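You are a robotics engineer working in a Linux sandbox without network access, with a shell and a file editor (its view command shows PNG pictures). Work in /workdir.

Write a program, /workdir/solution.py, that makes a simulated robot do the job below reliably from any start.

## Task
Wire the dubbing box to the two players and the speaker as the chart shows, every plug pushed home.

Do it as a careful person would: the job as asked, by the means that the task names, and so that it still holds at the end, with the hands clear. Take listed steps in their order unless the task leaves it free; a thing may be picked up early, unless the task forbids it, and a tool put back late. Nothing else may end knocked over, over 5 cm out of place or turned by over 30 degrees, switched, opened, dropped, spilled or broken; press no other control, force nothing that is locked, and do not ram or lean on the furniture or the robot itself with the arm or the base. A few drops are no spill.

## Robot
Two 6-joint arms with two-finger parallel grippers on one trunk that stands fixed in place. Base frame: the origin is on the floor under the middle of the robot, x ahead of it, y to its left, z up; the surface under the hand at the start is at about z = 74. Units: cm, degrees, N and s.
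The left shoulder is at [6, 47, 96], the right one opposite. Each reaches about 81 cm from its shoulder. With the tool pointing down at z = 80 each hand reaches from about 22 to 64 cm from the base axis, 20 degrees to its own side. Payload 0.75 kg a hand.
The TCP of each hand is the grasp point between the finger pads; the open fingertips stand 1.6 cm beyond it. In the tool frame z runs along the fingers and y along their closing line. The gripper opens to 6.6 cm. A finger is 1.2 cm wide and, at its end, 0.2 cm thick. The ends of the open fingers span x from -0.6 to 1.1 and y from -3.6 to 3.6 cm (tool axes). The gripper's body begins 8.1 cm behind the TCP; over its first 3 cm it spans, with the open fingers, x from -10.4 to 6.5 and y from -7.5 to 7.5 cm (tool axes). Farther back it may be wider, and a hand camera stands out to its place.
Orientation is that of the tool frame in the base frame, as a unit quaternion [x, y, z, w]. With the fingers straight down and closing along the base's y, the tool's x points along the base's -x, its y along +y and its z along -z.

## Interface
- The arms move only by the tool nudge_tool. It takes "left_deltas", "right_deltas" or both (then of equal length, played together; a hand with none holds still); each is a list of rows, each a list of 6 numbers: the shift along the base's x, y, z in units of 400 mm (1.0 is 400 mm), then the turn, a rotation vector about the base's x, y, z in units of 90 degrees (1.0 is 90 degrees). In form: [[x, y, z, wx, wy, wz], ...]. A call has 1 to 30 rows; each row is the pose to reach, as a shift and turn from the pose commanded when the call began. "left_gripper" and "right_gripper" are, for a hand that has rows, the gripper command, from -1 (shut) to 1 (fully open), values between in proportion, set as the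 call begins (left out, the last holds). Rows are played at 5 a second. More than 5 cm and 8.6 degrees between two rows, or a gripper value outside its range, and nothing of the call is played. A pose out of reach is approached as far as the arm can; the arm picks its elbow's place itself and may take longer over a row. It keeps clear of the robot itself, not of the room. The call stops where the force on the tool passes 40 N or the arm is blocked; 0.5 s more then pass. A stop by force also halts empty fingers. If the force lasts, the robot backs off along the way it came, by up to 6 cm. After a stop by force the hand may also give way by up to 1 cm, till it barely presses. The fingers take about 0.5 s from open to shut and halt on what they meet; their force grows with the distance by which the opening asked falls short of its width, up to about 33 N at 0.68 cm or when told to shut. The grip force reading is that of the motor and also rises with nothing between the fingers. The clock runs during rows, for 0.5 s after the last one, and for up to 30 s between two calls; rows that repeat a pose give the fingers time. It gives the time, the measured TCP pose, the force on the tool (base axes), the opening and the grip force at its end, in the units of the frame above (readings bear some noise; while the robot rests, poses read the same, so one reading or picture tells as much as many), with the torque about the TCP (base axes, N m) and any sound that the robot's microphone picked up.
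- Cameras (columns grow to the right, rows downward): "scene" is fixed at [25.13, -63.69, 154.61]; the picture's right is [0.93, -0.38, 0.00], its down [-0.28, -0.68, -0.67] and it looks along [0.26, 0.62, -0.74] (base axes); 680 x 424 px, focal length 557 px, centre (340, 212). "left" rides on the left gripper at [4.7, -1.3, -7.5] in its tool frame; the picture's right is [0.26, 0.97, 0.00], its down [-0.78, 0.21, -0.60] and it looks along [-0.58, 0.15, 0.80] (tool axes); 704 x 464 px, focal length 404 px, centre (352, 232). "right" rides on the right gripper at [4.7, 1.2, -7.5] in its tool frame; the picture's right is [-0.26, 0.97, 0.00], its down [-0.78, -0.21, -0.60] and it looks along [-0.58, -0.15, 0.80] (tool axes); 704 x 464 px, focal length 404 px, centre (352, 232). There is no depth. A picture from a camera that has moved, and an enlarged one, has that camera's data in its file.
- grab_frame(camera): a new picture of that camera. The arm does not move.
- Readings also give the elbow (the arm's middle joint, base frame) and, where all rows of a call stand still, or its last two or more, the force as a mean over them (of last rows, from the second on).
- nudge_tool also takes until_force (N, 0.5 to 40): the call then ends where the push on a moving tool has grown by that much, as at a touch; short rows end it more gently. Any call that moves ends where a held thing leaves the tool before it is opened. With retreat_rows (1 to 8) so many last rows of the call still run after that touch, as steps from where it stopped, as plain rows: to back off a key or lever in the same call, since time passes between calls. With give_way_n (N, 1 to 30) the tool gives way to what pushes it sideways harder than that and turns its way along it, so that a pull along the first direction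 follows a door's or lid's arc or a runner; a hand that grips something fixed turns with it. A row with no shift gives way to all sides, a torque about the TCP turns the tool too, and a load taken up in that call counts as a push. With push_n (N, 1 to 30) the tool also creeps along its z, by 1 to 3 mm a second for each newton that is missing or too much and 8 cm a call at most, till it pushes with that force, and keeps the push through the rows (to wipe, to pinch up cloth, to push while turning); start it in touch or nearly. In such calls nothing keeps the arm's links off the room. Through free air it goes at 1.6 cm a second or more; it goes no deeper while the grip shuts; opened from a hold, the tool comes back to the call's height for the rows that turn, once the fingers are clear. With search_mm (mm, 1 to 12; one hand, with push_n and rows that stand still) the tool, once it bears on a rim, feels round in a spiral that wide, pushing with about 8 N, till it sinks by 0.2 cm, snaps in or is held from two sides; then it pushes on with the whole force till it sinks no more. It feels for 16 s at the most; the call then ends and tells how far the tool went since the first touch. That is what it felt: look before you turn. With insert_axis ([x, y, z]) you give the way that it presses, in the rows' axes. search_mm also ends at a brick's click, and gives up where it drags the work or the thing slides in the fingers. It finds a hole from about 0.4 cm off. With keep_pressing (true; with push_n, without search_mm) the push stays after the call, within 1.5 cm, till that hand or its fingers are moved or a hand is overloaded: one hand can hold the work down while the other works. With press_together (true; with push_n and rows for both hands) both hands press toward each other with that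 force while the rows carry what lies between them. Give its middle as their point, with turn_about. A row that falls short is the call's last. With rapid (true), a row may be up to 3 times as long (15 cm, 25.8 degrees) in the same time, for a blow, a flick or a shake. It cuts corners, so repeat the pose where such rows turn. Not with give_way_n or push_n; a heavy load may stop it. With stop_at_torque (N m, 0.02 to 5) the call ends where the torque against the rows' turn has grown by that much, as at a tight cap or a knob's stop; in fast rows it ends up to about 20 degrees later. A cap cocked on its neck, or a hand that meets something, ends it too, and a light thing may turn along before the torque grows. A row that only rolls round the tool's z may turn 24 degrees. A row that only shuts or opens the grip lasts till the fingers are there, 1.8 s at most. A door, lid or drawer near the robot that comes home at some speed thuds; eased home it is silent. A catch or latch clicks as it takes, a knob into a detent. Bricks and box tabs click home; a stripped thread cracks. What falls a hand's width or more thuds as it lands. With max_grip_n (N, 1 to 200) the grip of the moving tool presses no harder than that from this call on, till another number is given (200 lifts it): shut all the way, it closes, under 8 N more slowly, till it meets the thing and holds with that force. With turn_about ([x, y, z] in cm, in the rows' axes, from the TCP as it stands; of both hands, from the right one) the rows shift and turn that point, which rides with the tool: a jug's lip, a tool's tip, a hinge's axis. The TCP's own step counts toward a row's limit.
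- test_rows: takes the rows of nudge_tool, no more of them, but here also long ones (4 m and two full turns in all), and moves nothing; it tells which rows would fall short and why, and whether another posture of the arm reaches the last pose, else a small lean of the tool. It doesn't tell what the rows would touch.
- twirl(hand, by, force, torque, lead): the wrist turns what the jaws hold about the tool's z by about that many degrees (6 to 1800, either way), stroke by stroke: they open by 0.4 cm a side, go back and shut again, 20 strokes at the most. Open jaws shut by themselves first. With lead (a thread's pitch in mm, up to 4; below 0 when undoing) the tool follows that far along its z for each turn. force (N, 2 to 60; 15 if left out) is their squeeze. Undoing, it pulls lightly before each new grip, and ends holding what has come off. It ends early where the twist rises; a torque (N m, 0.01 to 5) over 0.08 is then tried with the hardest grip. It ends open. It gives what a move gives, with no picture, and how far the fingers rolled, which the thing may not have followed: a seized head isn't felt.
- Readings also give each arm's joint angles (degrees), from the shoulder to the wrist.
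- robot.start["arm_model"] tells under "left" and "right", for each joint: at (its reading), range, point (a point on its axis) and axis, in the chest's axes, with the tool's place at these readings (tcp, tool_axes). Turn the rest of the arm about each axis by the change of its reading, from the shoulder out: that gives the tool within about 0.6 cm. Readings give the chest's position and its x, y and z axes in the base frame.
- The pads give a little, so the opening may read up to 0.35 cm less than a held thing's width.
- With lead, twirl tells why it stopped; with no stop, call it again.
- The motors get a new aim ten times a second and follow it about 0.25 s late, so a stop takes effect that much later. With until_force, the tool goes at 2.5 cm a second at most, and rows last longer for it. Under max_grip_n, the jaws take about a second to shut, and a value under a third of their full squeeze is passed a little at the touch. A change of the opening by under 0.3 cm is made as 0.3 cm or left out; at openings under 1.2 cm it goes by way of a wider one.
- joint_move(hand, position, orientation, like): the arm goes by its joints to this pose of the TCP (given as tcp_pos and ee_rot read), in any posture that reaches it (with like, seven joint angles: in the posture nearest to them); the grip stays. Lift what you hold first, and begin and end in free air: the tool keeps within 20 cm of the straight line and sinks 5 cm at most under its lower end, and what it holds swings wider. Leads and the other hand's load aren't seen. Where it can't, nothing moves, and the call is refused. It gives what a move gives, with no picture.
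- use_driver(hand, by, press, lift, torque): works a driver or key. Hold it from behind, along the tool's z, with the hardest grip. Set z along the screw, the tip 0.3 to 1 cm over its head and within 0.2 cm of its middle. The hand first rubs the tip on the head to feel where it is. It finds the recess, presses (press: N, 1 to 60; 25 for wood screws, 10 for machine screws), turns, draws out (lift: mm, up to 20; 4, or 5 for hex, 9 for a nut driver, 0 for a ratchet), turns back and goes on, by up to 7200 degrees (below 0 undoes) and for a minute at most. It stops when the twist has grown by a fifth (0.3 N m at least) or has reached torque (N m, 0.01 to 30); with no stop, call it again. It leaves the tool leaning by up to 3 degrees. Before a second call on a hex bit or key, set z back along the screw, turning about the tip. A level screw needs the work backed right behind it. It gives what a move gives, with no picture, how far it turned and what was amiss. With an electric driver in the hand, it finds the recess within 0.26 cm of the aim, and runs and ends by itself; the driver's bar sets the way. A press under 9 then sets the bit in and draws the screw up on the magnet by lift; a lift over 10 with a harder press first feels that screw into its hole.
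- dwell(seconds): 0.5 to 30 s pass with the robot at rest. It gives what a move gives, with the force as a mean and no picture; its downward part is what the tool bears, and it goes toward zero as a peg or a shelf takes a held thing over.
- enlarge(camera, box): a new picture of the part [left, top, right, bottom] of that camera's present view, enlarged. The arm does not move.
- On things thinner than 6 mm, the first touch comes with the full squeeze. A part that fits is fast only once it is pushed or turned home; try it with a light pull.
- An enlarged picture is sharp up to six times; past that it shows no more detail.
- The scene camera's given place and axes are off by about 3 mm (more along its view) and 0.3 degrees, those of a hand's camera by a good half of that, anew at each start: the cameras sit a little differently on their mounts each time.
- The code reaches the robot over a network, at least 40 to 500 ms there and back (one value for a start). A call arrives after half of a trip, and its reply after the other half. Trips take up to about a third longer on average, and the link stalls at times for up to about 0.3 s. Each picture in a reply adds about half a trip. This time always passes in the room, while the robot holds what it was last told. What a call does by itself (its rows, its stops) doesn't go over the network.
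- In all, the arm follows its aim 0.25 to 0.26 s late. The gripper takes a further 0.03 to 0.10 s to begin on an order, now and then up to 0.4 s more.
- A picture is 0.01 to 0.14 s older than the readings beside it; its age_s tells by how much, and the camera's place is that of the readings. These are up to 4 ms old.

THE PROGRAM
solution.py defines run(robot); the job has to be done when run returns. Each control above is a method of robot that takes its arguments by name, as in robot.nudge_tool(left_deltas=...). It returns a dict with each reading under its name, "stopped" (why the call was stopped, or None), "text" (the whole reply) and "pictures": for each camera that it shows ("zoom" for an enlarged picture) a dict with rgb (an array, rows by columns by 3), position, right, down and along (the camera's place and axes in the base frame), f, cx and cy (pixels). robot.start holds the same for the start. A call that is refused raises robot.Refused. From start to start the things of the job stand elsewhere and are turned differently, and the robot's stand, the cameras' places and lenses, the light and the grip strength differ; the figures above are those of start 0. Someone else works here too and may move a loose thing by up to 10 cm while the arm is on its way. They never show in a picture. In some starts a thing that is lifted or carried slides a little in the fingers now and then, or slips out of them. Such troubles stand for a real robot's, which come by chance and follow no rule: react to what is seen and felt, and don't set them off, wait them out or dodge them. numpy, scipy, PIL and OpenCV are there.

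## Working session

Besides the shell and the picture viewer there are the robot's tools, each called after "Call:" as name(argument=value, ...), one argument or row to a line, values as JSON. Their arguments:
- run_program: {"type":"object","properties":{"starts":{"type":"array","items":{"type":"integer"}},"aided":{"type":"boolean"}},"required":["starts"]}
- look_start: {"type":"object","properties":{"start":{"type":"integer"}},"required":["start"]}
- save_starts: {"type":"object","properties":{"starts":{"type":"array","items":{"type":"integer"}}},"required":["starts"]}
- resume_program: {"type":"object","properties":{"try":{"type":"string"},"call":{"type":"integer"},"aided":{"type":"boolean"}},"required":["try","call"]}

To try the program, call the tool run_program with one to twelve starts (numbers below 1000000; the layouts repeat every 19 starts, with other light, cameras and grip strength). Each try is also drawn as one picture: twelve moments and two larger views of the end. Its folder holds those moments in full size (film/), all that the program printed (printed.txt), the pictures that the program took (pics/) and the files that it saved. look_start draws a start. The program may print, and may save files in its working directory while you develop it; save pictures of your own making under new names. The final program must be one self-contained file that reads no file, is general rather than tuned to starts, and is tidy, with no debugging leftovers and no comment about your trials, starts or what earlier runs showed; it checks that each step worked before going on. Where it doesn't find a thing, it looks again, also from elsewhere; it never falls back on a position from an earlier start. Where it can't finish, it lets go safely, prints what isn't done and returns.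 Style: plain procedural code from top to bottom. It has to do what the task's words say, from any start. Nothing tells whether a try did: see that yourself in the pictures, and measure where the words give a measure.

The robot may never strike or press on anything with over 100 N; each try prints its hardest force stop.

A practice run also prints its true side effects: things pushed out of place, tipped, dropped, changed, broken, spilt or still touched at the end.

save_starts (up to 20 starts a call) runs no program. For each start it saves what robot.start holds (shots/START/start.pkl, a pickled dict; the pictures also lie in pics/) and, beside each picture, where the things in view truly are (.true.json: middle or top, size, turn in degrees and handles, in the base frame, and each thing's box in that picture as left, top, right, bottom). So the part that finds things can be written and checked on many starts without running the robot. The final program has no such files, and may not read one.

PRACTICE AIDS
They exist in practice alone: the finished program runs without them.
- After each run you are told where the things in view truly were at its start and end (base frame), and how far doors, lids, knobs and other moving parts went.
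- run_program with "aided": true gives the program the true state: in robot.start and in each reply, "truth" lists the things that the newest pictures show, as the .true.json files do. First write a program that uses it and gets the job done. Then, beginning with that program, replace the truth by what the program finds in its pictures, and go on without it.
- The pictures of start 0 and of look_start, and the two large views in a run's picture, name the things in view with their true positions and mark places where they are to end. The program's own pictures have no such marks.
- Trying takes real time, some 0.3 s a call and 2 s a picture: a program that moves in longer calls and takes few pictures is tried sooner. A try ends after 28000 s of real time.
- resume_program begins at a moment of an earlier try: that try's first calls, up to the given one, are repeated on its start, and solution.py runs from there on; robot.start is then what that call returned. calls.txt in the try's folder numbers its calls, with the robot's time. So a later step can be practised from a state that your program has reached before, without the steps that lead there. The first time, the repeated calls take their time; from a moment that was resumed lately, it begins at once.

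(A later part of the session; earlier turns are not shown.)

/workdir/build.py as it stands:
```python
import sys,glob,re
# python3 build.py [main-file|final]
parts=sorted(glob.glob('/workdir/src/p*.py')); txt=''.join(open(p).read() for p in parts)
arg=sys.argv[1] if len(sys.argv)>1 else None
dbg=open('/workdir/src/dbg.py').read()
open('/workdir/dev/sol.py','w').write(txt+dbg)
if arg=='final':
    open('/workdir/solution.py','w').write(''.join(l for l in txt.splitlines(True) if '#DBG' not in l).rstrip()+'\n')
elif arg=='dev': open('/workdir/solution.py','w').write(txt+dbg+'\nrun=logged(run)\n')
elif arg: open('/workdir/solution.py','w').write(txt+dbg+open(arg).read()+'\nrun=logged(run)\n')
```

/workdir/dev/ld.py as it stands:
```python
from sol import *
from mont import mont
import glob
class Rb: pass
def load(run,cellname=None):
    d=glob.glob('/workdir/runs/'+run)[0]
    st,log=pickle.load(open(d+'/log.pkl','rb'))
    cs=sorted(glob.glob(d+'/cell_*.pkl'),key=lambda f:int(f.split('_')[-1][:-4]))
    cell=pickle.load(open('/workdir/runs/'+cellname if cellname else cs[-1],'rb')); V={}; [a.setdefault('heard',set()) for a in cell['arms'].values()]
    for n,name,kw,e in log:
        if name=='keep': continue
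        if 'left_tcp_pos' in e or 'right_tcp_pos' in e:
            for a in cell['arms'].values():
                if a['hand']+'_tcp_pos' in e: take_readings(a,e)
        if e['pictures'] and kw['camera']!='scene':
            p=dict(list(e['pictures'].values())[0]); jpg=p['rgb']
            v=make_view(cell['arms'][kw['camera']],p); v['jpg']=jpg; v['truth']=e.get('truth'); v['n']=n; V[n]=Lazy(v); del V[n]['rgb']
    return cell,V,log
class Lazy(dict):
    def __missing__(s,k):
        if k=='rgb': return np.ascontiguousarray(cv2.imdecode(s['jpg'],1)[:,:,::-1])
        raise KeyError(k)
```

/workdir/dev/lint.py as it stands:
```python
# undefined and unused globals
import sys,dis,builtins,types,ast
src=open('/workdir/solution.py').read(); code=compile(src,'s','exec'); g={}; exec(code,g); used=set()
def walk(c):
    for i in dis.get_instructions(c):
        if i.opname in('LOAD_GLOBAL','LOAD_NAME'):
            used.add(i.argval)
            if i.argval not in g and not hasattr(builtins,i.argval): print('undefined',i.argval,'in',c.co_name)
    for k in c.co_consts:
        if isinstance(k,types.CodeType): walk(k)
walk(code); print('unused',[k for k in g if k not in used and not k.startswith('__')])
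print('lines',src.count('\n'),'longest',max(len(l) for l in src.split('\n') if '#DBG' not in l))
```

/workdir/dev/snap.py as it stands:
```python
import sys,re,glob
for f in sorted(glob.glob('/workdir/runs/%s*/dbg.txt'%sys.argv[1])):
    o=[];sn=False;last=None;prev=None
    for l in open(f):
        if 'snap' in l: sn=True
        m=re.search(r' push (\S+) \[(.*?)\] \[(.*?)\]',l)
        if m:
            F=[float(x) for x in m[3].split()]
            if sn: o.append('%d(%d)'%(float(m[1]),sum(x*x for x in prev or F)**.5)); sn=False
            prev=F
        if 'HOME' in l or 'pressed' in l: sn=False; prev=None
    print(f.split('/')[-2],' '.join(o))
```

```bash
cd /workdir; grep -n 'gone_limp(arm, lag):' src/p1_arm.py; for s in 106 100 4 113; do echo == $s; grep "push\|HOME\|sleeve\|pressed\|snap\|stopped\|inspect" runs/023_start$s/dbg.txt | grep -v "push [5891][24]\?\.0" | cut -c1-130; done
```

```text
196:def gone_limp(arm, lag):
219:    if arm["load"].any() and gone_limp(arm, lag):
== 106
[111 186s]     push 11.0 [0.15 -0.06 -0.] [-19.6 -9.32 3.5] 1.14 [0.15 -0.08] [-1. 0. 1.]
[113 189s]     push 17.0 [0.39 -0.02 -0.05] [-29.16 -13.03 3.8] 1.14 [1. 0.17] [-2. -0. 3.]
[114 190s]     push 20.0 [0.41 -0.01 -0.06] [-33.25 -13.47 1.8] 1.14 [1.16 0.56] [-3. -0. 3.]
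[116 192s]   HOME right red 3 0 False [1.07 0.04 -0.09]
[120 196s]   inspect port 1 False empty [6 7] gap 0.48 match 1.0 rim 0.98 [-0.25 0.01 -0.19] [1. 0.02 0.]
[125 203s]   sleeve r [0.08 -0. 0.12] 0.55 0.5
[129 207s]     push 15.0 [0.17 -0.02 -0.04] [-26.18 -13.84 2.] 0.55 [0.61 1.52] [-2. 0. 1.]
[130 208s]    !! right ['heard: snap'] [52.45 -4.03 78.59]
[130 208s]     push 18.0 [0.48 -0.05 0.03] [-28.57 -12.03 1.2] 0.55 [0.74 1.85] [-2. -0. 2.]
[131 209s]     push 18.0 [0.49 -0.06 0.03] [-33.3 -15.9 2.3] 0.55 [1.12 1.59] [-3. -0. 3.]
[134 211s]   pressed True 0.55
[181 277s]     push 11.0 [0.5 -0.01 -0.] [-28.64 14.93 4.8] 1.17 [-0.07 0.58] [1. 0. -1.]
[183 280s]    !! left ['heard: snap'] [54.68 4.37 79.68]
[186 283s]   HOME left red 2 1 True [1.53 -0.13 -0.1]
[317 525s]    !! right ['heard: snap'] [54.47 -12.09 79.08]
[317 525s]     push 11.0 [0.67 -0.04 -0.01] [-21.21 -7.74 1.2] 1.17 [-0.09 0.32] [-0. -0. 1.]
[318 526s]     push 11.0 [0.69 -0.03 -0.02] [-19.54 -5.52 6.] 1.17 [0.21 0.43] [-1. -0. 1.]
[319 528s]   HOME right green 5 1 True [1.42 0.01 -0.08]
== 100
[264 536s]     push 11.0 [0.27 0.07 0.01] [-20.98 10.35 2.7] 1.16 [-0.64 -0.22] [1. -0. -1.]
[266 538s]     push 17.0 [0.54 0.07 -0.02] [-23.65 7.33 1.8] 1.16 [-1.81 -0.49] [1. -1. -2.]
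[267 540s]     push 20.0 [0.63 0.06 -0.02] [-27.17 9.8 3.7] 1.16 [-2.36 -0.37] [1. -1. -3.]
[268 541s]   HOME left red 2 0 False [1.27 -0.13 0.]
[272 546s]   inspect tape RIGHT False empty [] gap 0.03 match 1.0 rim 0.99 [0.01 -0. -0.18] [1. -0.02 0.09]
[277 554s]   sleeve l [-0.09 -0.13 -0.1] 0.64 0.05
[280 557s]    !! left ['heard: snap'] [51.83 9.38 78.77]
[283 559s]   pressed True 0.64
[331 648s]     push 11.0 [0.24 0.05 0.01] [-24.65 13.5 5.] 1.16 [-0.57 -0.06] [1. 0. -1.]
[333 651s]     push 17.0 [0.56 0.11 -0.02] [-24.95 12.4 2.9] 1.16 [-1.48 -0.37] [1. -1. -1.]
[334 652s]    !! left ['heard: snap'] [53.6 1.73 79.19]
[334 652s]     push 17.0 [0.81 0.1 -0.04] [-30.36 15.38 3.5] 1.16 [-2.37 -0.22] [2. -1. -2.]
[335 653s]     push 17.0 [0.85 0.07 -0.06] [-33.48 20.37 4.8] 1.16 [-3.14 0.09] [2. -0. -2.]
[337 656s]   HOME left red 3 0 True [1.52 -0.01 -0.05]
[423 840s]     push 11.0 [0.25 -0.07 -0.12] [-27.56 15.79 6.7] 1.16 [0.84 1.16] [1. -0. -1.]
[425 843s]     push 17.0 [0.47 -0.11 -0.13] [-33.36 15.17 2.4] 1.16 [1.82 3.07] [1. 0. -1.]
[426 844s]    !! left ['stopped in row 3 (left hand): the force on the tool passed its limit at 40 N (the readings are from after 
[426 844s]    !! limp [8.25 -0.61 -0.88 2.06 -1.92 -0.36] [10.6 -10.5 -1.1] stopped in row 3 (left hand): the force on the tool pa
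[426 844s]     push 20.0 [0.65 -0.26 -0.15] [10.64 -10.46 -1.1] 1.16 [2.7 4.] [1. 0. -1.]
[427 846s]   HOME left green 5 0 False [1.38 -0.3 -0.25]
[432 857s]   inspect port 3 False empty [6] gap 0.48 match 1.0 rim 0.99 [-0.41 0.1 -0.21] [1. -0.02 0.01]
[437 865s]   sleeve r [-0.19 -0. -0.1] 0.68 0.48
[441 869s]     push 15.0 [0.04 -0.1 0.01] [-20.71 -5.45 4.7] 0.68 [1.37 -0.36] [-1. -0. 1.]
[442 871s]     push 18.0 [0.06 -0.1 0.01] [-18.98 -1.22 5.1] 0.68 [2.19 -0.43] [-1. -1. 1.]
[443 872s]     push 21.0 [0.06 -0.11 0.01] [-30.76 -14.52 3.7] 0.68 [3.02 -0.51] [-1. -1. 1.]
[444 873s]    !! right ['heard: snap'] [51.74 -6.62 78.91]
[444 873s]     push 24.0 [0.48 -0.18 0.13] [-24.19 -6.81 2.2] 0.68 [3.93 -0.61] [-1. -2. 2.]
[445 875s]     push 24.0 [0.51 -0.18 0.11] [-27.6 -6.26 6.2] 0.68 [4.8 -1.66] [-1. -2. 2.]
[447 876s]   pressed True 0.68
== 4
[351 671s]     push 11.0 [0.36 -0.01 -0.04] [-22.14 -7.18 3.3] 1.17 [-0.13 0.29] [-0. -0. 1.]
[352 672s]    !! right ['heard: snap'] [59.3 -16.22 79.28]
[354 674s]   HOME right green 5 0 True [1.31 -0.01 -0.09]
== 113
[187 326s]     push 11.0 [0.37 -0.03 0.02] [-20.01 -8.48 3.] 1.14 [0.23 -0.57] [-1. -0. 1.]
[189 328s]     push 17.0 [0.53 0.01 -0.01] [-29.22 -13.66 3.5] 1.14 [1.02 -0.72] [-1. -1. 2.]
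[190 330s]     push 20.0 [0.6 -0.02 -0.02] [-33.82 -13.26 5.1] 1.16 [0.94 -0.62] [-1. -1. 3.]
[192 332s]   HOME right red 3 1 False [1.13 0.09 -0.02]
[196 336s]   inspect port 1 False empty [6 7] gap 0.38 match 1.0 rim 0.99 [-0.18 0.03 -0.17] [1. 0.03 0.02]
[201 342s]   sleeve r [-0.12 0.04 -0.04] 0.67 0.43
[205 346s]     push 15.0 [0.01 0.01 -0.04] [-21.01 -3.93 3.8] 0.67 [-0.15 0.49] [-1. -0. 1.]
[206 347s]     push 18.0 [0.02 -0.01 -0.07] [-22.42 -4.09 3.5] 0.67 [-0.22 0.82] [-1. -0. 2.]
[207 348s]    !! right ['heard: snap'] [52.54 -8.38 78.98]
[207 348s]     push 21.0 [0.36 -0.01 -0.02] [-18.17 1.3 0.2] 0.67 [-0.12 1.41] [-1. -1. 2.]
[208 350s]     push 21.0 [0.38 -0.01 -0.04] [-29. -7.11 2.4] 0.67 [-0.05 1.58] [-1. -1. 3.]
[210 351s]   pressed True 0.67
[242 396s]     push 11.0 [0.23 0.01 -0.03] [-19.93 -7.53 2.3] 1.15 [-0.17 0.1] [-1. -0. 1.]
[244 398s]    !! right ['heard: snap'] [54.46 -0.78 79.4]
[244 398s]     push 17.0 [0.78 -0.08 -0.05] [-26.24 -10.7 0.9] 1.15 [-0.05 0.57] [-1. -1. 1.]
[245 399s]    !! right ['stopped in row 3 (right hand): the force on the tool passed its limit at 40 N (the readings are from afte
[245 399s]    !! limp [-5.45 0.17 -0.96 -1.95 -1.84 -0.16] [1.2 -0.5 1.9] stopped in row 3 (right hand): the force on the tool pas
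[245 399s]     push 17.0 [0.8 -0.08 -0.05] [1.2 -0.5 1.9] 1.15 [0.63 0.95] [-2. -1. 1.]
[246 400s]   HOME right red 2 0 True [1.4 -0.06 0.02]
```

```bash
cd /workdir && python3 dev/snap.py 022 | cut -c1-200 | tail -12; python3 dev/snap.py 019 | cut -c1-200 | tail -8; grep -n "STIFFNESS =\|BODY_PUSH, " src_v3/*.py; sed -n '/^def push(/,/^def plug_in/p' src_v3/p6_plugging.py | grep -v DBG
```

```text
022_start100 27(17) 27(21) 9(16) 36(30) 14(24) 36(32) 9(14) 36(29) 12(14) 8(17) 36(35)
022_start102 12(16) 12(18) 18(10) 12(11) 12(18) 17(27) 24(20) 8(24) 24(21) 36(35) 36(33) 12(23)
022_start105 27(23) 15(12) 36(34) 12(17) 15(13) 18(18)
022_start106 36(31) 36(35) 18(10) 14(8)
022_start107 12(17) 36(31) 15(9) 17(18) 21(14) 9(18) 21(21) 9(19) 12(14) 27(19) 9(11)
022_start110 12(22) 33(30) 14(11) 14(11) 12(20) 30(29) 12(16) 9(13) 9(16) 18(16) 24(19) 30(25)
022_start111 12(21) 30(16) 30(25) 21(14) 12(21) 33(17) 12(18) 9(19) 36(30) 15(11) 27(21) 15(9)
022_start113 18(16) 30(24) 18(18) 27(30) 9(26) 33(28) 24(19) 11(15) 12(20) 11(19) 33(30) 12(24) 9(16)
019_start14 18(21) 12(20) 14(16) 18(23) 18(25) 24(31) 14(17) 17(26) 15(18) 17(20) 15(17)
019_start17 21(20) 33(9) 15(21) 15(20) 8(14) 18(17) 11(17) 18(23) 18(28) 15(20) 14(21) 11(15)
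019_start2 21(25) 27(33) 18(26) 11(18) 30(3) 21(20) 14(27) 15(18) 11(22) 17(27) 14(23) 18(20)
019_start3 12(20) 24(32) 18(22) 17(26) 12(18) 24(33) 18(23) 17(24) 15(19) 11(20) 21(16) 24(24)
019_start4 36(4) 14(28) 15(24) 21(26) 14(28) 24(33) 18(23) 12(24) 24(28) 11(18) 14(29) 33(8)
019_start9 11(15) 12(25) 14(18) 11(18) 12(19) 18(29) 15(21) 21(28) 15(22) 12(18) 11(21) 15(19)
src_v3/p1_arm.py:18:STIFFNESS = 100 * np.degrees([2.4, 2.6, 4.0, 0.4, 1.2, 0.4])    # N cm for each radian
src_v3/p6_plugging.py:6:BODY_PUSH, SLEEVE_PUSH = 20.0, 36.0     # the hardest push (N) with the fingers on a plug's body, and behind it
src_v3/p6_plugging.py:105:            cell["plugged"][k] = push(arm, into, 5.0, BODY_PUSH, PIN_LENGTH + 0.6 - pin_offset(arm, socket)[0])
def push(arm, into, force, hardest, farthest):
    """Push the plug in the fingers harder step by step. True when it is heard to snap home."""
    start, snapped = tool_pose(arm)[0], False
    for _ in range(24):
        before, load = tool_pose(arm)[0], lead_for(arm, GRIP_POINT, force * into)
        going = shift_tool(arm, 0.15 * into, load=load) if force < 10 else press(arm, load)
        if snapped:
            break
        snapped = "snap" in arm["told"]
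        force += 3 * (not snapped and (tool_pose(arm)[0] - before) @ into < 0.22)
        if not going or force > hardest or (tool_pose(arm)[0] - start) @ into > farthest or arm["opening"] < 0.3:
            break
    ease_off(arm)
    return snapped or "snap" in arm["told"]


def plug_in(cell, arm, k):
```

```bash
cd /workdir && for r in 019 022; do echo $r $(cat runs/${r}_*/dbg.txt | grep HOME | grep -c True) $(cat runs/${r}_*/dbg.txt | grep HOME | grep -c False); done; grep -h "stray\|CAUGHT" runs/023*/dbg.txt | awk '{m=0; s=$0; gsub(/[][]/," "); for(i=4;i<=NF;i++) if($i+0>m) m=$i+0; if(m>0.155||/CAUGHT/) print s}'
```

```text
019 25 47
022 10 77
[108 208s]   stray [0.17 0. 0.1 0.15 0.01]
[127 249s]   stray [0.16 0. 0. 0.14 0.03]
[148 300s]   stray [0.17 0. 0.16 0.13 0.01]
[170 346s]   stray [0.21 0. 0. 0.22 0.03]
[172 348s]   stray [0.17 0. 0. 0.23 0.]
[172 348s]   CAUGHT
[228 469s]   stray [0.16 0. 0.15 0.15 0.]
[247 507s]   stray [0.16 0. 0.16 0. 0.01]
[297 581s]   stray [0.17 0. 0.01 0.17 0.01]
[315 622s]   stray [0.16 0. 0. 0. 0.01]
[390 779s]   stray [0. 0.23 0.01 0.11 0.01]
[392 782s]   stray [0. 0.25 0.01 0.11 0.02]
[392 782s]   CAUGHT
[52 84s]   stray [0.03 0. 0. 0. 0.22]
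[54 86s]   stray [0.02 0. 0. 0. 0.24]
[54 86s]   CAUGHT
[110 198s]   stray [0.16 0. 0. 0.14 0.02]
[252 405s]   stray [0. 0. 0. 0. 0.16]
[97 167s]   stray [0.16 0. 0. 0. 0.01]
[118 208s]   stray [0.16 0. 0. 0. 0.01]
[137 246s]   stray [0.16 0. 0. 0. 0.01]
[368 636s]   stray [0. 0.16 0. 0. 0.01]
[487 792s]   stray [0. 0.16 0.01 0. 0.]
[167 312s]   stray [0.06 0. 0.16 0. 0.09]
[229 451s]   stray [0.02 0. 0.22 0. 0.02]
[231 453s]   stray [0.01 0. 0.22 0. 0.14]
[231 453s]   CAUGHT
[246 478s]   stray [0. 0. 0. 0. 0.16]
[265 515s]   stray [0. 0. 0. 0. 0.16]
```

```bash
cd /workdir && cat dev/show.py | head -30; python3 dev/show.py 023_start100 4 0.5 170 172 390 392 && cp view/m.png view/a.png && python3 dev/show.py 023_start113 2 0.5 52 54 && cp view/m.png view/b.png && python3 dev/show.py 023_start4 2 0.5 229 231 && python3 -c "
import cv2,numpy as np
a,b,c=[cv2.imread('view/%s.png'%n) for n in 'abm']; d=np.hstack([b,c]); print(a.shape,d.shape); cv2.imwrite('view/m.png',np.vstack([a,d]))"
```

```text
import sys; sys.path.insert(0,'/workdir/dev')
from ld import *
cell,V,log=load(sys.argv[1]); ns=[max(k for k in V if k<=int(a)) for a in sys.argv[4:]]
mont([np.ascontiguousarray(V[n]['rgb'][::-1,::-1,::-1]) for n in ns],'/workdir/view/m.png',int(sys.argv[2]),float(sys.argv[3]),['%d %s'%(n,V[n]['arm']['hand']) for n in ns])
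(232, 1408, 3) (232, 1408, 3)
```

View /workdir/view/m.png

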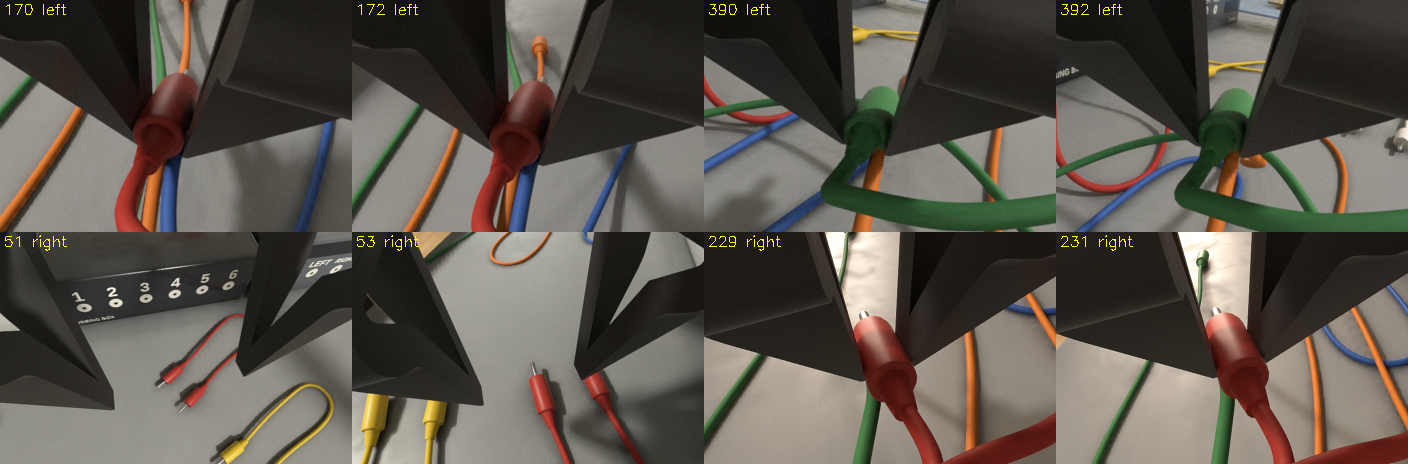

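```bash
cd /workdir && r=$(grep -l "^\[54 86s\].*CAUGHT" runs/023*/dbg.txt | cut -d/ -f2); echo $r; python3 dev/show.py $r 2 0.8 52 54
```

```text
023_start105
```

View /workdir/view/m.png

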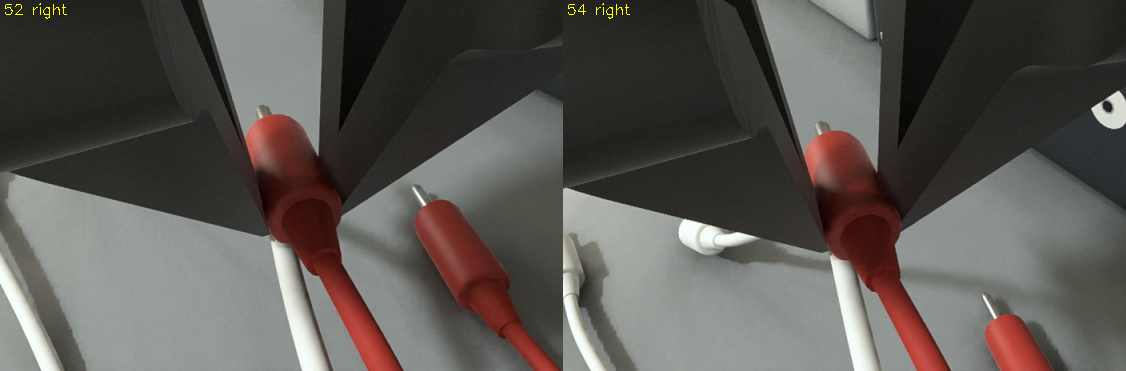

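```bash
cd /workdir && python3 build.py dev && python3 dev/lint.py; rm -rf src_v4; cp -r src src_v4; df -h . | tail -1
```

```text
unused ['KEEP', 'LOAD', 'START']
lines 1807 longest 228
/dev/vda        252G  5.6G   76G   7% /
```

Call:
run_program(
  starts=[190,191,196,198,203,200,201,208,195,194,192,199],
)

```text
start 190: the program ran to its end; ended at 1101 s after 767 calls; force stops 2, the hardest at 40 N; side effects: none; picture: runs/024_start190/film.png
truly, at the start (base frame, cm): green lead middle [28.1, 3.8, 74.3]; green plug middle [26.6, 25.2, 74.6], turned 0.0 degrees; green plug middle [30.6, 25.1, 74.6], turned 0.0 degrees; white lead middle [43.5, -18.2, 74.4]; white plug middle [34.3, -7.6, 74.6], turned 33.0 degrees; white plug middle [37.7, -5.5, 74.6], turned 32.0 degrees; red lead middle [46.3, -28.5, 75.1]; red plug middle [43.2, -19.4, 74.6], turned 2.0 degrees; red plug middle [47.3, -19.1, 75.0], turned 42.0 degrees; yellow lead middle [47.3, -14.9, 74.6]; yellow plug middle [47.8, -5.1, 74.6], turned -15.0 degrees; yellow plug middle [51.8, -6.2, 74.6], turned -15.0 degrees; blue lead middle [49.2, 12.5, 74.5]; blue plug middle [46.5, 26.3, 74.6], turned 7.0 degrees; blue plug middle [50.5, 26.7, 74.6], turned 7.0 degrees; orange lead middle [47.0, 22.4, 74.3]
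truly, at the end (base frame, cm): green lead middle [43.1, 7.5, 75.5]; green plug middle [55.0, -6.5, 78.2], turned 89.0 degrees; green plug middle [55.0, 29.5, 78.2], turned -85.0 degrees; white lead middle [43.3, 7.1, 75.5]; white plug middle [55.0, -2.5, 78.2], turned 88.0 degrees; white plug middle [54.9, 14.0, 78.2], turned -88.0 degrees; red lead middle [46.2, 5.9, 76.1]; red plug middle [55.0, 1.5, 78.2], turned 89.0 degrees; red plug middle [54.9, 9.5, 78.2], turned 91.0 degrees; yellow lead middle [46.2, -22.6, 76.1]; yellow plug middle [55.0, -18.5, 78.2], turned -90.0 degrees; blue lead middle [49.7, -26.4, 77.2]; blue plug middle [55.0, -14.5, 78.2], turned 88.0 degrees; blue plug middle [54.8, -32.6, 78.2], turned 87.0 degrees; orange lead middle [40.7, -24.8, 75.1]; orange plug middle [55.0, -10.5, 78.2], turned 90.0 degrees
All twelve plugs are home.

start 191: the program ran to its end; ended at 1285 s after 817 calls; force stops 0; side effects: none; picture: runs/024_start191/film.png
truly, at the start (base frame, cm): green lead middle [28.3, 4.2, 74.3]; green plug middle [25.9, 25.5, 74.6], turned 3.0 degrees; green plug middle [29.9, 25.6, 74.6], turned 3.0 degrees; white lead middle [42.1, -24.5, 74.3]; white plug middle [34.3, -12.9, 74.6], turned 27.0 degrees; white plug middle [37.8, -11.1, 74.6], turned 27.0 degrees; red lead middle [50.3, -27.8, 74.9]; red plug middle [43.6, -20.8, 74.6], turned 27.0 degrees; red plug middle [47.1, -19.0, 74.6], turned 28.0 degrees; yellow lead middle [31.2, -31.1, 74.4]; yellow plug middle [30.6, -21.3, 74.8], turned -1.0 degrees; yellow plug middle [34.8, -22.0, 74.6], turned -11.0 degrees; blue lead middle [44.3, 11.9, 74.3]; blue plug middle [43.5, 26.1, 74.6], turned -2.0 degrees; blue plug middle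 [47.5, 25.9, 74.6], turned -3.0 degrees; orange lead middle [46.4, 18.2, 74.4]
truly, at the end (base frame, cm): green lead middle [40.8, 5.6, 75.2]; green plug middle [54.9, -11.5, 78.2], turned -91.0 degrees; green plug middle [54.7, 26.0, 78.2], turned -71.0 degrees; white lead middle [45.1, -1.5, 76.1]; white plug middle [54.9, 8.9, 78.2], turned 90.0 degrees; white plug middle [54.8, -7.5, 78.2], turned -88.0 degrees; red lead middle [46.4, -0.3, 76.2]; red plug middle [55.0, 4.4, 78.2], turned -90.0 degrees; red plug middle [54.9, -3.5, 78.2], turned -89.0 degrees; yellow lead middle [49.1, -31.6, 76.3]; yellow plug middle [54.3, -33.0, 78.2], turned -105.0 degrees; yellow plug middle [55.0, -23.5, 78.2], turned -89.0 degrees; blue lead middle [41.1, -27.7, 75.2]; blue plug middle [55.0, -19.5, 78.2], turned 87.0 degrees; blue plug middle [53.2, -37.4, 78.2], turned -104.0 degrees; orange lead middle [40.1, -26.8, 75.3]
All twelve plugs are home.

start 196: the program ran to its end; ended at 1391 s after 830 calls; force stops 2, the hardest at 40 N; side effects: none; picture: runs/024_start196/film.png
truly, at the start (base frame, cm): green lead middle [28.9, -4.0, 74.0]; green plug middle [30.8, 17.3, 74.6], turned -10.0 degrees; green plug middle [34.8, 16.6, 74.6], turned -10.0 degrees; white lead middle [30.4, -49.6, 74.3]; white plug middle [29.3, -35.8, 74.6], turned -2.0 degrees; white plug middle [33.3, -35.9, 74.6], turned -2.0 degrees; red lead middle [51.8, -31.0, 74.5]; red plug middle [47.1, -22.6, 74.8], turned 23.0 degrees; red plug middle [51.0, -21.6, 74.6], turned 14.0 degrees; yellow lead middle [41.0, -43.3, 74.4]; yellow plug middle [39.8, -33.6, 74.8], turned 3.0 degrees; yellow plug middle [44.0, -34.1, 74.6], turned -8.0 degrees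; blue lead middle [49.0, 11.6, 74.4]; blue plug middle [48.2, 25.9, 74.6], turned -5.0 degrees; blue plug middle [52.2, 25.5, 74.6], turned -5.0 degrees; orange lead middle [46.6, 5.4, 74.3]
truly, at the end (base frame, cm): green lead middle [45.1, -4.3, 75.2]; green plug middle [59.9, -22.3, 78.2], turned -90.0 degrees; green plug middle [59.5, 17.2, 78.2], turned -77.0 degrees; white lead middle [47.7, -7.2, 75.7]; white plug middle [60.0, -1.0, 78.2], turned -90.0 degrees; white plug middle [59.9, -18.3, 78.2], turned -90.0 degrees; red lead middle [57.3, -6.5, 77.4]; red plug middle [60.0, -14.3, 78.2], turned -90.0 degrees; red plug middle [60.0, -5.5, 78.2], turned 90.0 degrees; yellow lead middle [55.8, -40.5, 78.7]; yellow plug middle [59.3, -43.2, 78.2], turned 86.0 degrees; yellow plug middle [59.8, -34.2, 78.2], turned -91.0 degrees; blue lead middle [47.4, -39.4, 75.8]; blue plug middle [59.8, -30.3, 78.2], turned -86.0 degrees; blue plug middle [59.0, -47.7, 78.2], turned 86.0 degrees; orange lead middle [47.5, -37.6, 76.4]
All twelve plugs are home.

start 198: the program ran to its end; ended at 1834 s after 1107 calls; force stops 0; side effects: none; picture: runs/024_start198/film.png
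truly, at the start (base frame, cm): green lead middle [22.9, 1.3, 74.3]; green plug middle [24.4, 22.8, 74.6], turned 3.0 degrees; white lead middle [27.9, -37.4, 74.3]; white plug middle [22.8, -24.4, 74.6], turned 13.0 degrees; white plug middle [26.7, -23.5, 74.6], turned 12.0 degrees; red lead middle [34.9, -32.9, 74.7]; red plug middle [33.6, -23.2, 74.7], turned -6.0 degrees; red plug middle [37.6, -23.9, 74.6], turned -10.0 degrees; yellow lead middle [26.8, -42.4, 74.4]; yellow plug middle [22.6, -33.1, 74.9], turned 28.0 degrees; yellow plug middle [27.0, -33.1, 74.6], turned 9.0 degrees; blue lead middle [45.5, 9.1, 74.3]; blue plug middle [41.4, 22.7, 74.6], turned 9.0 degrees; blue plug middle [45.4, 23.4, 74.6], turned 9.0 degrees; orange lead middle [31.4, 7.8, 74.3]; orange plug middle [30.1, 26.9, 74.6], turned -1.0 degrees
truly, at the end (base frame, cm): green lead middle [30.5, 7.2, 74.6]; green plug middle [49.9, 14.5, 78.2], turned -88.0 degrees; white lead middle [37.4, -9.5, 75.4]; white plug middle [49.9, -1.1, 78.2], turned -89.0 degrees; white plug middle [50.0, -17.5, 78.2], turned -90.0 degrees; red lead middle [41.7, -11.4, 76.1]; red plug middle [50.0, -5.6, 78.2], turned -89.0 degrees; red plug middle [50.0, -13.5, 78.2], turned -89.0 degrees; yellow lead middle [45.4, -42.3, 76.3]; yellow plug middle [49.9, -43.0, 78.2], turned -90.0 degrees; yellow plug middle [50.0, -33.5, 78.2], turned -89.0 degrees; blue lead middle [39.1, -40.8, 75.6]; blue plug middle [49.9, -47.5, 78.2], turned -90.0 degrees; blue plug middle [50.0, -29.5, 78.2], turned 90.0 degrees; orange lead middle [37.7, -40.6, 75.9]; orange plug middle [49.9, -52.0, 78.2], turned -90.0 degrees
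Not done: green lead in port 3

start 203: the program ran to its end; ended at 1146 s after 682 calls; force stops 0; side effects: none; picture: runs/024_start203/film.png
truly, at the start (base frame, cm): green lead middle [22.2, -5.2, 74.3]; green plug middle [23.1, 16.2, 74.6], turned 4.0 degrees; white lead middle [22.6, -47.8, 74.3]; white plug middle [22.8, -33.9, 74.6], turned -7.0 degrees; white plug middle [26.8, -34.4, 74.6], turned -8.0 degrees; red lead middle [43.8, -44.9, 74.3]; red plug middle [37.4, -37.5, 74.8], turned 36.0 degrees; red plug middle [41.0, -36.1, 74.9], turned 34.0 degrees; yellow lead middle [38.6, -29.5, 74.4]; yellow plug middle [31.3, -23.0, 74.6], turned 36.0 degrees; yellow plug middle [34.5, -20.7, 74.6], turned 36.0 degrees; blue lead middle [41.2, 11.9, 74.3]; blue plug middle [39.4, 26.0, 74.6], turned 0.0 degrees; blue plug middle [43.4, 26.0, 74.6], turned 0.0 degrees; orange lead middle [40.8, 11.9, 74.5]; orange plug middle [30.5, 28.0, 74.6], turned 27.0 degrees
truly, at the end (base frame, cm): green lead middle [38.4, -2.1, 75.1]; green plug middle [50.0, -16.6, 78.2], turned -89.0 degrees; white lead middle [39.0, -1.6, 75.3]; white plug middle [50.0, 4.0, 78.2], turned 72.0 degrees; white plug middle [50.0, -12.5, 78.2], turned -90.0 degrees; red lead middle [45.8, -3.2, 78.5]; red plug middle [49.9, -8.5, 78.2], turned -90.0 degrees; red plug middle [50.0, -0.5, 78.2], turned -90.0 degrees; yellow lead middle [45.0, -37.2, 76.2]; yellow plug middle [49.9, -38.0, 78.2], turned -90.0 degrees; yellow plug middle [50.0, -28.5, 78.2], turned -88.0 degrees; blue lead middle [37.7, -36.8, 75.5]; blue plug middle [50.0, -24.5, 78.2], turned -88.0 degrees; blue plug middle [49.8, -42.5, 78.2], turned 90.0 degrees; orange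 lead middle [38.1, -37.8, 76.1]; orange plug middle [49.9, -47.0, 78.2], turned 92.0 degrees
All twelve plugs are home.

start 200: the program ran to its end; ended at 1166 s after 696 calls; force stops 0; side effects: none; picture: runs/024_start200/film.png
truly, at the start (base frame, cm): green lead middle [28.6, 5.8, 74.3]; green plug middle [26.5, 27.2, 74.6], turned 2.0 degrees; green plug middle [30.5, 27.2, 74.6], turned 2.0 degrees; white lead middle [41.2, -30.1, 74.3]; white plug middle [36.9, -16.7, 74.6], turned 9.0 degrees; white plug middle [40.9, -16.2, 74.6], turned 9.0 degrees; red lead middle [44.3, -37.7, 75.1]; red plug middle [44.2, -28.2, 74.7], turned -16.0 degrees; red plug middle [48.0, -29.1, 74.6], turned -12.0 degrees; yellow lead middle [36.6, -45.9, 74.4]; yellow plug middle [34.4, -36.3, 74.9], turned 8.0 degrees; yellow plug middle [38.7, -36.5, 74.6], turned -5.0 degrees; blue lead middle [43.2, 10.8, 74.3]; blue plug middle [42.3, 25.1, 74.6], turned -7.0 degrees; blue plug middle [46.3, 24.7, 74.6], turned -7.0 degrees; orange lead middle [34.3, 12.9, 74.4]
truly, at the end (base frame, cm): green lead middle [39.6, 0.2, 75.3]; green plug middle [55.0, -16.5, 78.2], turned -90.0 degrees; green plug middle [51.9, 19.7, 78.2], turned -89.0 degrees; white lead middle [42.3, -4.1, 75.5]; white plug middle [54.9, 4.0, 78.2], turned -90.0 degrees; white plug middle [55.0, -12.5, 78.2], turned -90.0 degrees; red lead middle [46.5, -5.6, 76.2]; red plug middle [54.9, -0.5, 78.2], turned -90.0 degrees; red plug middle [55.0, -8.5, 78.2], turned -90.0 degrees; yellow lead middle [44.9, -33.4, 76.2]; yellow plug middle [55.0, -28.5, 78.2], turned -90.0 degrees; yellow plug middle [52.4, -38.4, 78.2], turned -96.0 degrees; blue lead middle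 [41.0, -33.7, 75.3]; blue plug middle [55.0, -24.5, 78.2], turned 87.0 degrees; blue plug middle [52.0, -42.9, 78.2], turned -89.0 degrees; orange lead middle [38.4, -36.3, 75.8]
All twelve plugs are home.

start 201: the program ran to its end; ended at 1437 s after 812 calls; force stops 1, the hardest at 40 N; side effects: none; picture: runs/024_start201/film.png
truly, at the start (base frame, cm): green lead middle [31.4, 4.9, 74.3]; green plug middle [27.5, 26.1, 74.6], turned 6.0 degrees; green plug middle [31.5, 26.4, 74.6], turned 6.0 degrees; white lead middle [39.5, -25.7, 74.4]; white plug middle [30.3, -15.1, 74.6], turned 32.0 degrees; white plug middle [33.9, -13.1, 75.0], turned 35.0 degrees; red lead middle [47.1, -21.4, 74.7]; red plug middle [46.6, -11.9, 74.6], turned -12.0 degrees; red plug middle [50.5, -12.7, 74.6], turned -11.0 degrees; yellow lead middle [46.1, -29.1, 74.4]; yellow plug middle [41.9, -20.3, 74.7], turned 17.0 degrees; yellow plug middle [46.1, -19.4, 74.7], turned 17.0 degrees; blue lead middle [44.8, 11.2, 74.3]; blue plug middle [47.3, 25.1, 74.7], turned -21.0 degrees; blue plug middle [51.1, 24.1, 74.6], turned -15.0 degrees; orange lead middle [46.1, 18.7, 74.4]
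truly, at the end (base frame, cm): green lead middle [39.9, 6.2, 75.1]; green plug middle [55.0, -11.5, 78.2], turned -88.0 degrees; green plug middle [55.0, 24.5, 78.2], turned -89.0 degrees; white lead middle [42.4, 2.5, 75.5]; white plug middle [55.0, -7.5, 78.2], turned 90.0 degrees; white plug middle [54.9, 9.0, 78.2], turned 90.0 degrees; red lead middle [48.6, 3.3, 76.4]; red plug middle [55.0, -3.5, 78.2], turned 80.0 degrees; red plug middle [55.0, 4.4, 78.2], turned -89.0 degrees; yellow lead middle [51.7, -31.6, 77.7]; yellow plug middle [54.2, -33.6, 78.2], turned -91.0 degrees; yellow plug middle [55.0, -23.5, 78.2], turned -90.0 degrees; blue lead middle [42.0, -30.7, 75.2]; blue plug middle [55.0, -19.5, 78.2], turned -89.0 degrees; blue plug middle [54.2, -38.1, 78.2], turned 89.0 degrees; orange lead middle [40.7, -29.6, 75.3]
All twelve plugs are home.

start 208: the program ran to its end; ended at 1329 s after 889 calls; force stops 4, the hardest at 40 N; side effects: none; picture: runs/024_start208/film.png
truly, at the start (base frame, cm): green lead middle [22.0, 2.1, 71.7]; green plug middle [23.4, 22.7, 74.6], turned -14.0 degrees; green plug middle [27.6, 22.0, 74.6], turned -10.0 degrees; white lead middle [23.6, -44.2, 74.3]; white plug middle [25.3, -30.4, 74.6], turned -14.0 degrees; white plug middle [29.2, -31.4, 74.6], turned -14.0 degrees; red lead middle [48.9, -26.6, 74.5]; red plug middle [42.3, -19.7, 74.8], turned 37.0 degrees; red plug middle [45.8, -17.7, 74.6], turned 29.0 degrees; yellow lead middle [36.7, -31.9, 74.4]; yellow plug middle [31.1, -23.8, 74.8], turned 31.0 degrees; yellow plug middle [35.2, -22.3, 74.6], turned 19.0 degrees; blue lead middle [46.2, 14.4, 74.3]; blue plug middle [44.9, 28.6, 74.6], turned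 -2.0 degrees; blue plug middle [48.9, 28.4, 74.6], turned -2.0 degrees; orange lead middle [35.3, 12.2, 74.3]
truly, at the end (base frame, cm): green lead middle [40.0, 0.3, 75.0]; green plug middle [55.0, -16.6, 78.2], turned 90.0 degrees; green plug middle [52.9, 20.9, 78.2], turned -92.0 degrees; white lead middle [44.3, -0.3, 75.8]; white plug middle [55.0, -12.5, 78.2], turned -90.0 degrees; white plug middle [54.9, 4.0, 78.2], turned -90.0 degrees; red lead middle [48.5, -1.9, 76.4]; red plug middle [55.0, -8.5, 78.2], turned -90.0 degrees; red plug middle [55.0, -0.5, 78.2], turned -90.0 degrees; yellow lead middle [48.8, -36.1, 76.2]; yellow plug middle [55.0, -37.9, 78.2], turned -90.0 degrees; yellow plug middle [54.9, -28.5, 78.2], turned -90.0 degrees; blue lead middle [42.3, -35.1, 75.2]; blue plug middle [55.0, -24.5, 78.2], turned 90.0 degrees; blue plug middle [54.9, -42.4, 78.2], turned -90.0 degrees; orange lead middle [39.1, -34.2, 75.3]
All twelve plugs are home.

start 195: the program ran to its end; ended at 1181 s after 690 calls; force stops 1, the hardest at 40 N; side effects: none; picture: runs/024_start195/film.png
truly, at the start (base frame, cm): green lead middle [31.0, 16.4, 74.3]; green plug middle [24.1, 36.8, 74.6], turned 14.0 degrees; green plug middle [28.0, 37.7, 74.6], turned 14.0 degrees; white lead middle [23.8, -19.2, 74.3]; white plug middle [26.1, -5.5, 74.6], turned -16.0 degrees; red lead middle [42.9, -15.7, 74.4]; red plug middle [42.9, -6.1, 74.8], turned -7.0 degrees; red plug middle [47.0, -7.1, 74.6], turned -13.0 degrees; yellow lead middle [47.5, -23.2, 74.5]; yellow plug middle [43.2, -13.6, 74.7], turned 21.0 degrees; yellow plug middle [48.7, -14.0, 74.6], turned 6.0 degrees; blue lead middle [40.9, 17.2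, 74.4]; blue plug middle [40.5, 31.4, 74.6], turned -6.0 degrees; blue plug middle [44.6, 31.0, 74.6], turned -6.0 degrees; orange lead middle [34.6, 9.0, 74.3]; orange plug middle [28.2, 27.1, 74.6], turned 20.0 degrees
truly, at the end (base frame, cm): green lead middle [41.8, 7.7, 75.3]; green plug middle [55.0, -6.5, 78.2], turned -89.0 degrees; green plug middle [54.4, 30.4, 78.2], turned -84.0 degrees; white lead middle [42.6, 4.5, 75.4]; white plug middle [54.9, 13.9, 78.2], turned 90.0 degrees; white plug middle [55.0, -2.5, 78.2], turned -88.0 degrees; red lead middle [46.7, 6.2, 76.6]; red plug middle [55.0, 9.4, 78.2], turned -90.0 degrees; red plug middle [55.0, 1.5, 78.2], turned -89.0 degrees; yellow lead middle [50.9, -27.2, 76.0]; yellow plug middle [54.4, -28.1, 78.2], turned 88.0 degrees; blue lead middle [46.4, -24.4, 76.3]; blue plug middle [54.3, -32.6, 78.2], turned -91.0 degrees; blue plug middle [55.0, -14.5, 78.2], turned -90.0 degrees; orange lead middle [46.4, -14.4, 76.2]; orange plug middle [54.1, -37.1, 78.2], turned -92.0 degrees
All twelve plugs are home.

start 194: the program ran to its end; ended at 1315 s after 825 calls; force stops 4, the hardest at 40 N; side effects: none; picture: runs/024_start194/film.png
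truly, at the start (base frame, cm): green lead middle [36.5, 5.5, 74.3]; green plug middle [31.4, 26.4, 74.6], turned 10.0 degrees; green plug middle [35.4, 27.0, 74.6], turned 10.0 degrees; white lead middle [35.8, -49.3, 74.3]; white plug middle [32.1, -35.9, 74.6], turned 8.0 degrees; white plug middle [36.2, -35.4, 74.6], turned 8.0 degrees; red lead middle [46.9, -40.1, 74.5]; red plug middle [48.0, -30.5, 74.8], turned -13.0 degrees; red plug middle [51.7, -32.0, 74.6], turned -22.0 degrees; yellow lead middle [37.4, -35.1, 74.9]; yellow plug middle [36.0, -25.4, 74.6], turned -5.0 degrees; yellow plug middle [40.0, -25.8, 74.6], turned -5.0 degrees; blue lead middle [49.6, 17.4, 74.3]; blue plug middle [50.8, 31.7, 74.6], turned 4.0 degrees; orange lead middle [46.9, -0.4, 74.3]; orange plug middle [44.5, 18.5, 74.6], turned 3.0 degrees
truly, at the end (base frame, cm): green lead middle [44.9, 1.2, 75.1]; green plug middle [60.0, -16.5, 78.2], turned 96.0 degrees; green plug middle [59.9, 20.5, 78.2], turned 75.0 degrees; white lead middle [47.4, -4.7, 75.3]; white plug middle [60.0, 4.0, 78.2], turned -90.0 degrees; white plug middle [60.0, -12.5, 78.2], turned -89.0 degrees; red lead middle [54.5, -2.8, 76.1]; red plug middle [60.0, -0.5, 78.2], turned -90.0 degrees; red plug middle [60.0, -8.5, 78.2], turned -90.0 degrees; yellow lead middle [52.8, -35.4, 76.1]; yellow plug middle [59.0, -38.2, 78.2], turned -101.0 degrees; yellow plug middle [60.0, -28.5, 78.2], turned -89.0 degrees; blue lead middle [46.3, -33.2, 75.5]; blue plug middle [60.0, -24.5, 78.2], turned 89.0 degrees; blue plug middle [58.2, -42.6, 78.2], turned 79.0 degrees; orange lead middle [45.9, -37.1, 75.8]
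All twelve plugs are home.

start 192: the program ran to its end; ended at 3037 s after 1999 calls; force stops 2, the hardest at 40 N; side effects: none; picture: runs/024_start192/film.png
truly, at the start (base frame, cm): green lead middle [32.1, -3.9, 74.4]; green plug middle [24.4, 16.2, 74.6], turned 17.0 degrees; green plug middle [28.2, 17.3, 74.6], turned 17.0 degrees; white lead middle [43.9, -33.5, 74.3]; white plug middle [41.5, -20.3, 74.6], turned 1.0 degrees; white plug middle [43.1, -19.4, 74.6], turned 11.0 degrees; red lead middle [51.4, -47.9, 74.6]; red plug middle [47.8, -39.2, 74.8], turned 26.0 degrees; red plug middle [51.6, -38.4, 74.6], turned 10.0 degrees; yellow lead middle [31.9, -44.1, 74.4]; yellow plug middle [33.8, -34.5, 74.8], turned -15.0 degrees; yellow plug middle [37.7, -36.4, 74.6], turned -27.0 degrees; blue lead middle [38.6, 10.8, 74.4]; blue plug middle [43.5, 24.3, 74.6], turned -29.0 degrees; blue plug middle [47.0, 22.4, 74.6], turned -29.0 degrees; orange lead middle [33.0, 7.9, 74.5]
truly, at the end (base frame, cm): green lead middle [36.1, -23.7, 75.2]; green plug middle [19.8, -23.9, 62.8], turned -49.0 degrees; green plug middle [55.0, -21.5, 78.2], turned 90.0 degrees; white lead middle [45.0, -8.1, 75.7]; white plug middle [54.9, -17.5, 78.2], turned -90.0 degrees; white plug middle [54.9, -1.1, 78.2], turned 91.0 degrees; red lead middle [46.4, -10.0, 76.2]; red plug middle [55.0, -5.6, 78.2], turned -90.0 degrees; red plug middle [55.0, -13.5, 78.2], turned -90.0 degrees; yellow lead middle [46.2, -37.6, 76.1]; yellow plug middle [55.0, -33.5, 78.2], turned -90.0 degrees; yellow plug middle [54.9, -42.9, 78.2], turned -90.0 degrees; blue lead middle [42.2, -39.5, 75.3]; blue plug middle [54.9, -29.5, 78.2],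 turned -89.0 degrees; blue plug middle [54.9, -47.4, 78.2], turned 88.0 degrees; orange lead middle [42.3, -33.3, 75.7]
Not done: green lead in speaker INPUT

start 199: the program ran to its end; ended at 1015 s after 671 calls; force stops 0; side effects: none; picture: runs/024_start199/film.png
truly, at the start (base frame, cm): green lead middle [33.4, -9.0, 74.3]; green plug middle [26.3, 11.2, 74.6], turned 15.0 degrees; green plug middle [30.2, 12.2, 74.6], turned 15.0 degrees; white lead middle [35.7, -44.0, 74.3]; white plug middle [30.4, -31.1, 74.6], turned 16.0 degrees; white plug middle [34.3, -30.1, 74.6], turned 16.0 degrees; red lead middle [44.7, -49.9, 74.5]; red plug middle [42.0, -40.7, 74.8], turned 9.0 degrees; red plug middle [46.0, -40.5, 74.6], turned 2.0 degrees; yellow lead middle [38.9, -38.1, 74.7]; yellow plug middle [39.7, -28.3, 74.7], turned -14.0 degrees; yellow plug middle [43.5, -29.6, 74.6], turned -19.0 degrees; blue lead middle [44.9, 4.0, 74.3]; blue plug middle [46.6, 18.2, 74.6], turned -15.0 degrees; blue plug middle [50.4, 17.1, 74.6], turned -15.0 degrees; orange lead middle [39.6, 2.6, 74.4]
truly, at the end (base frame, cm): green lead middle [40.7, -11.7, 75.4]; green plug middle [55.0, -26.5, 78.2], turned 89.0 degrees; green plug middle [54.8, 10.1, 78.2], turned -89.0 degrees; white lead middle [44.9, -15.6, 76.4]; white plug middle [55.0, -22.5, 78.2], turned -89.0 degrees; red lead middle [46.4, -15.5, 76.2]; red plug middle [55.0, -10.5, 78.2], turned -90.0 degrees; red plug middle [55.0, -18.5, 78.2], turned -90.0 degrees; yellow lead middle [48.5, -46.0, 76.1]; yellow plug middle [54.6, -48.9, 78.2], turned -96.0 degrees; yellow plug middle [55.0, -38.5, 78.2], turned -90.0 degrees; blue lead middle [41.8, -44.0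, 75.1]; blue plug middle [54.9, -34.5, 78.2], turned 83.0 degrees; blue plug middle [54.2, -53.4, 78.2], turned 84.0 degrees; orange lead middle [44.6, -33.8, 76.3]; orange plug middle [55.0, -30.5, 78.2], turned 89.0 degrees
All twelve plugs are home.
```

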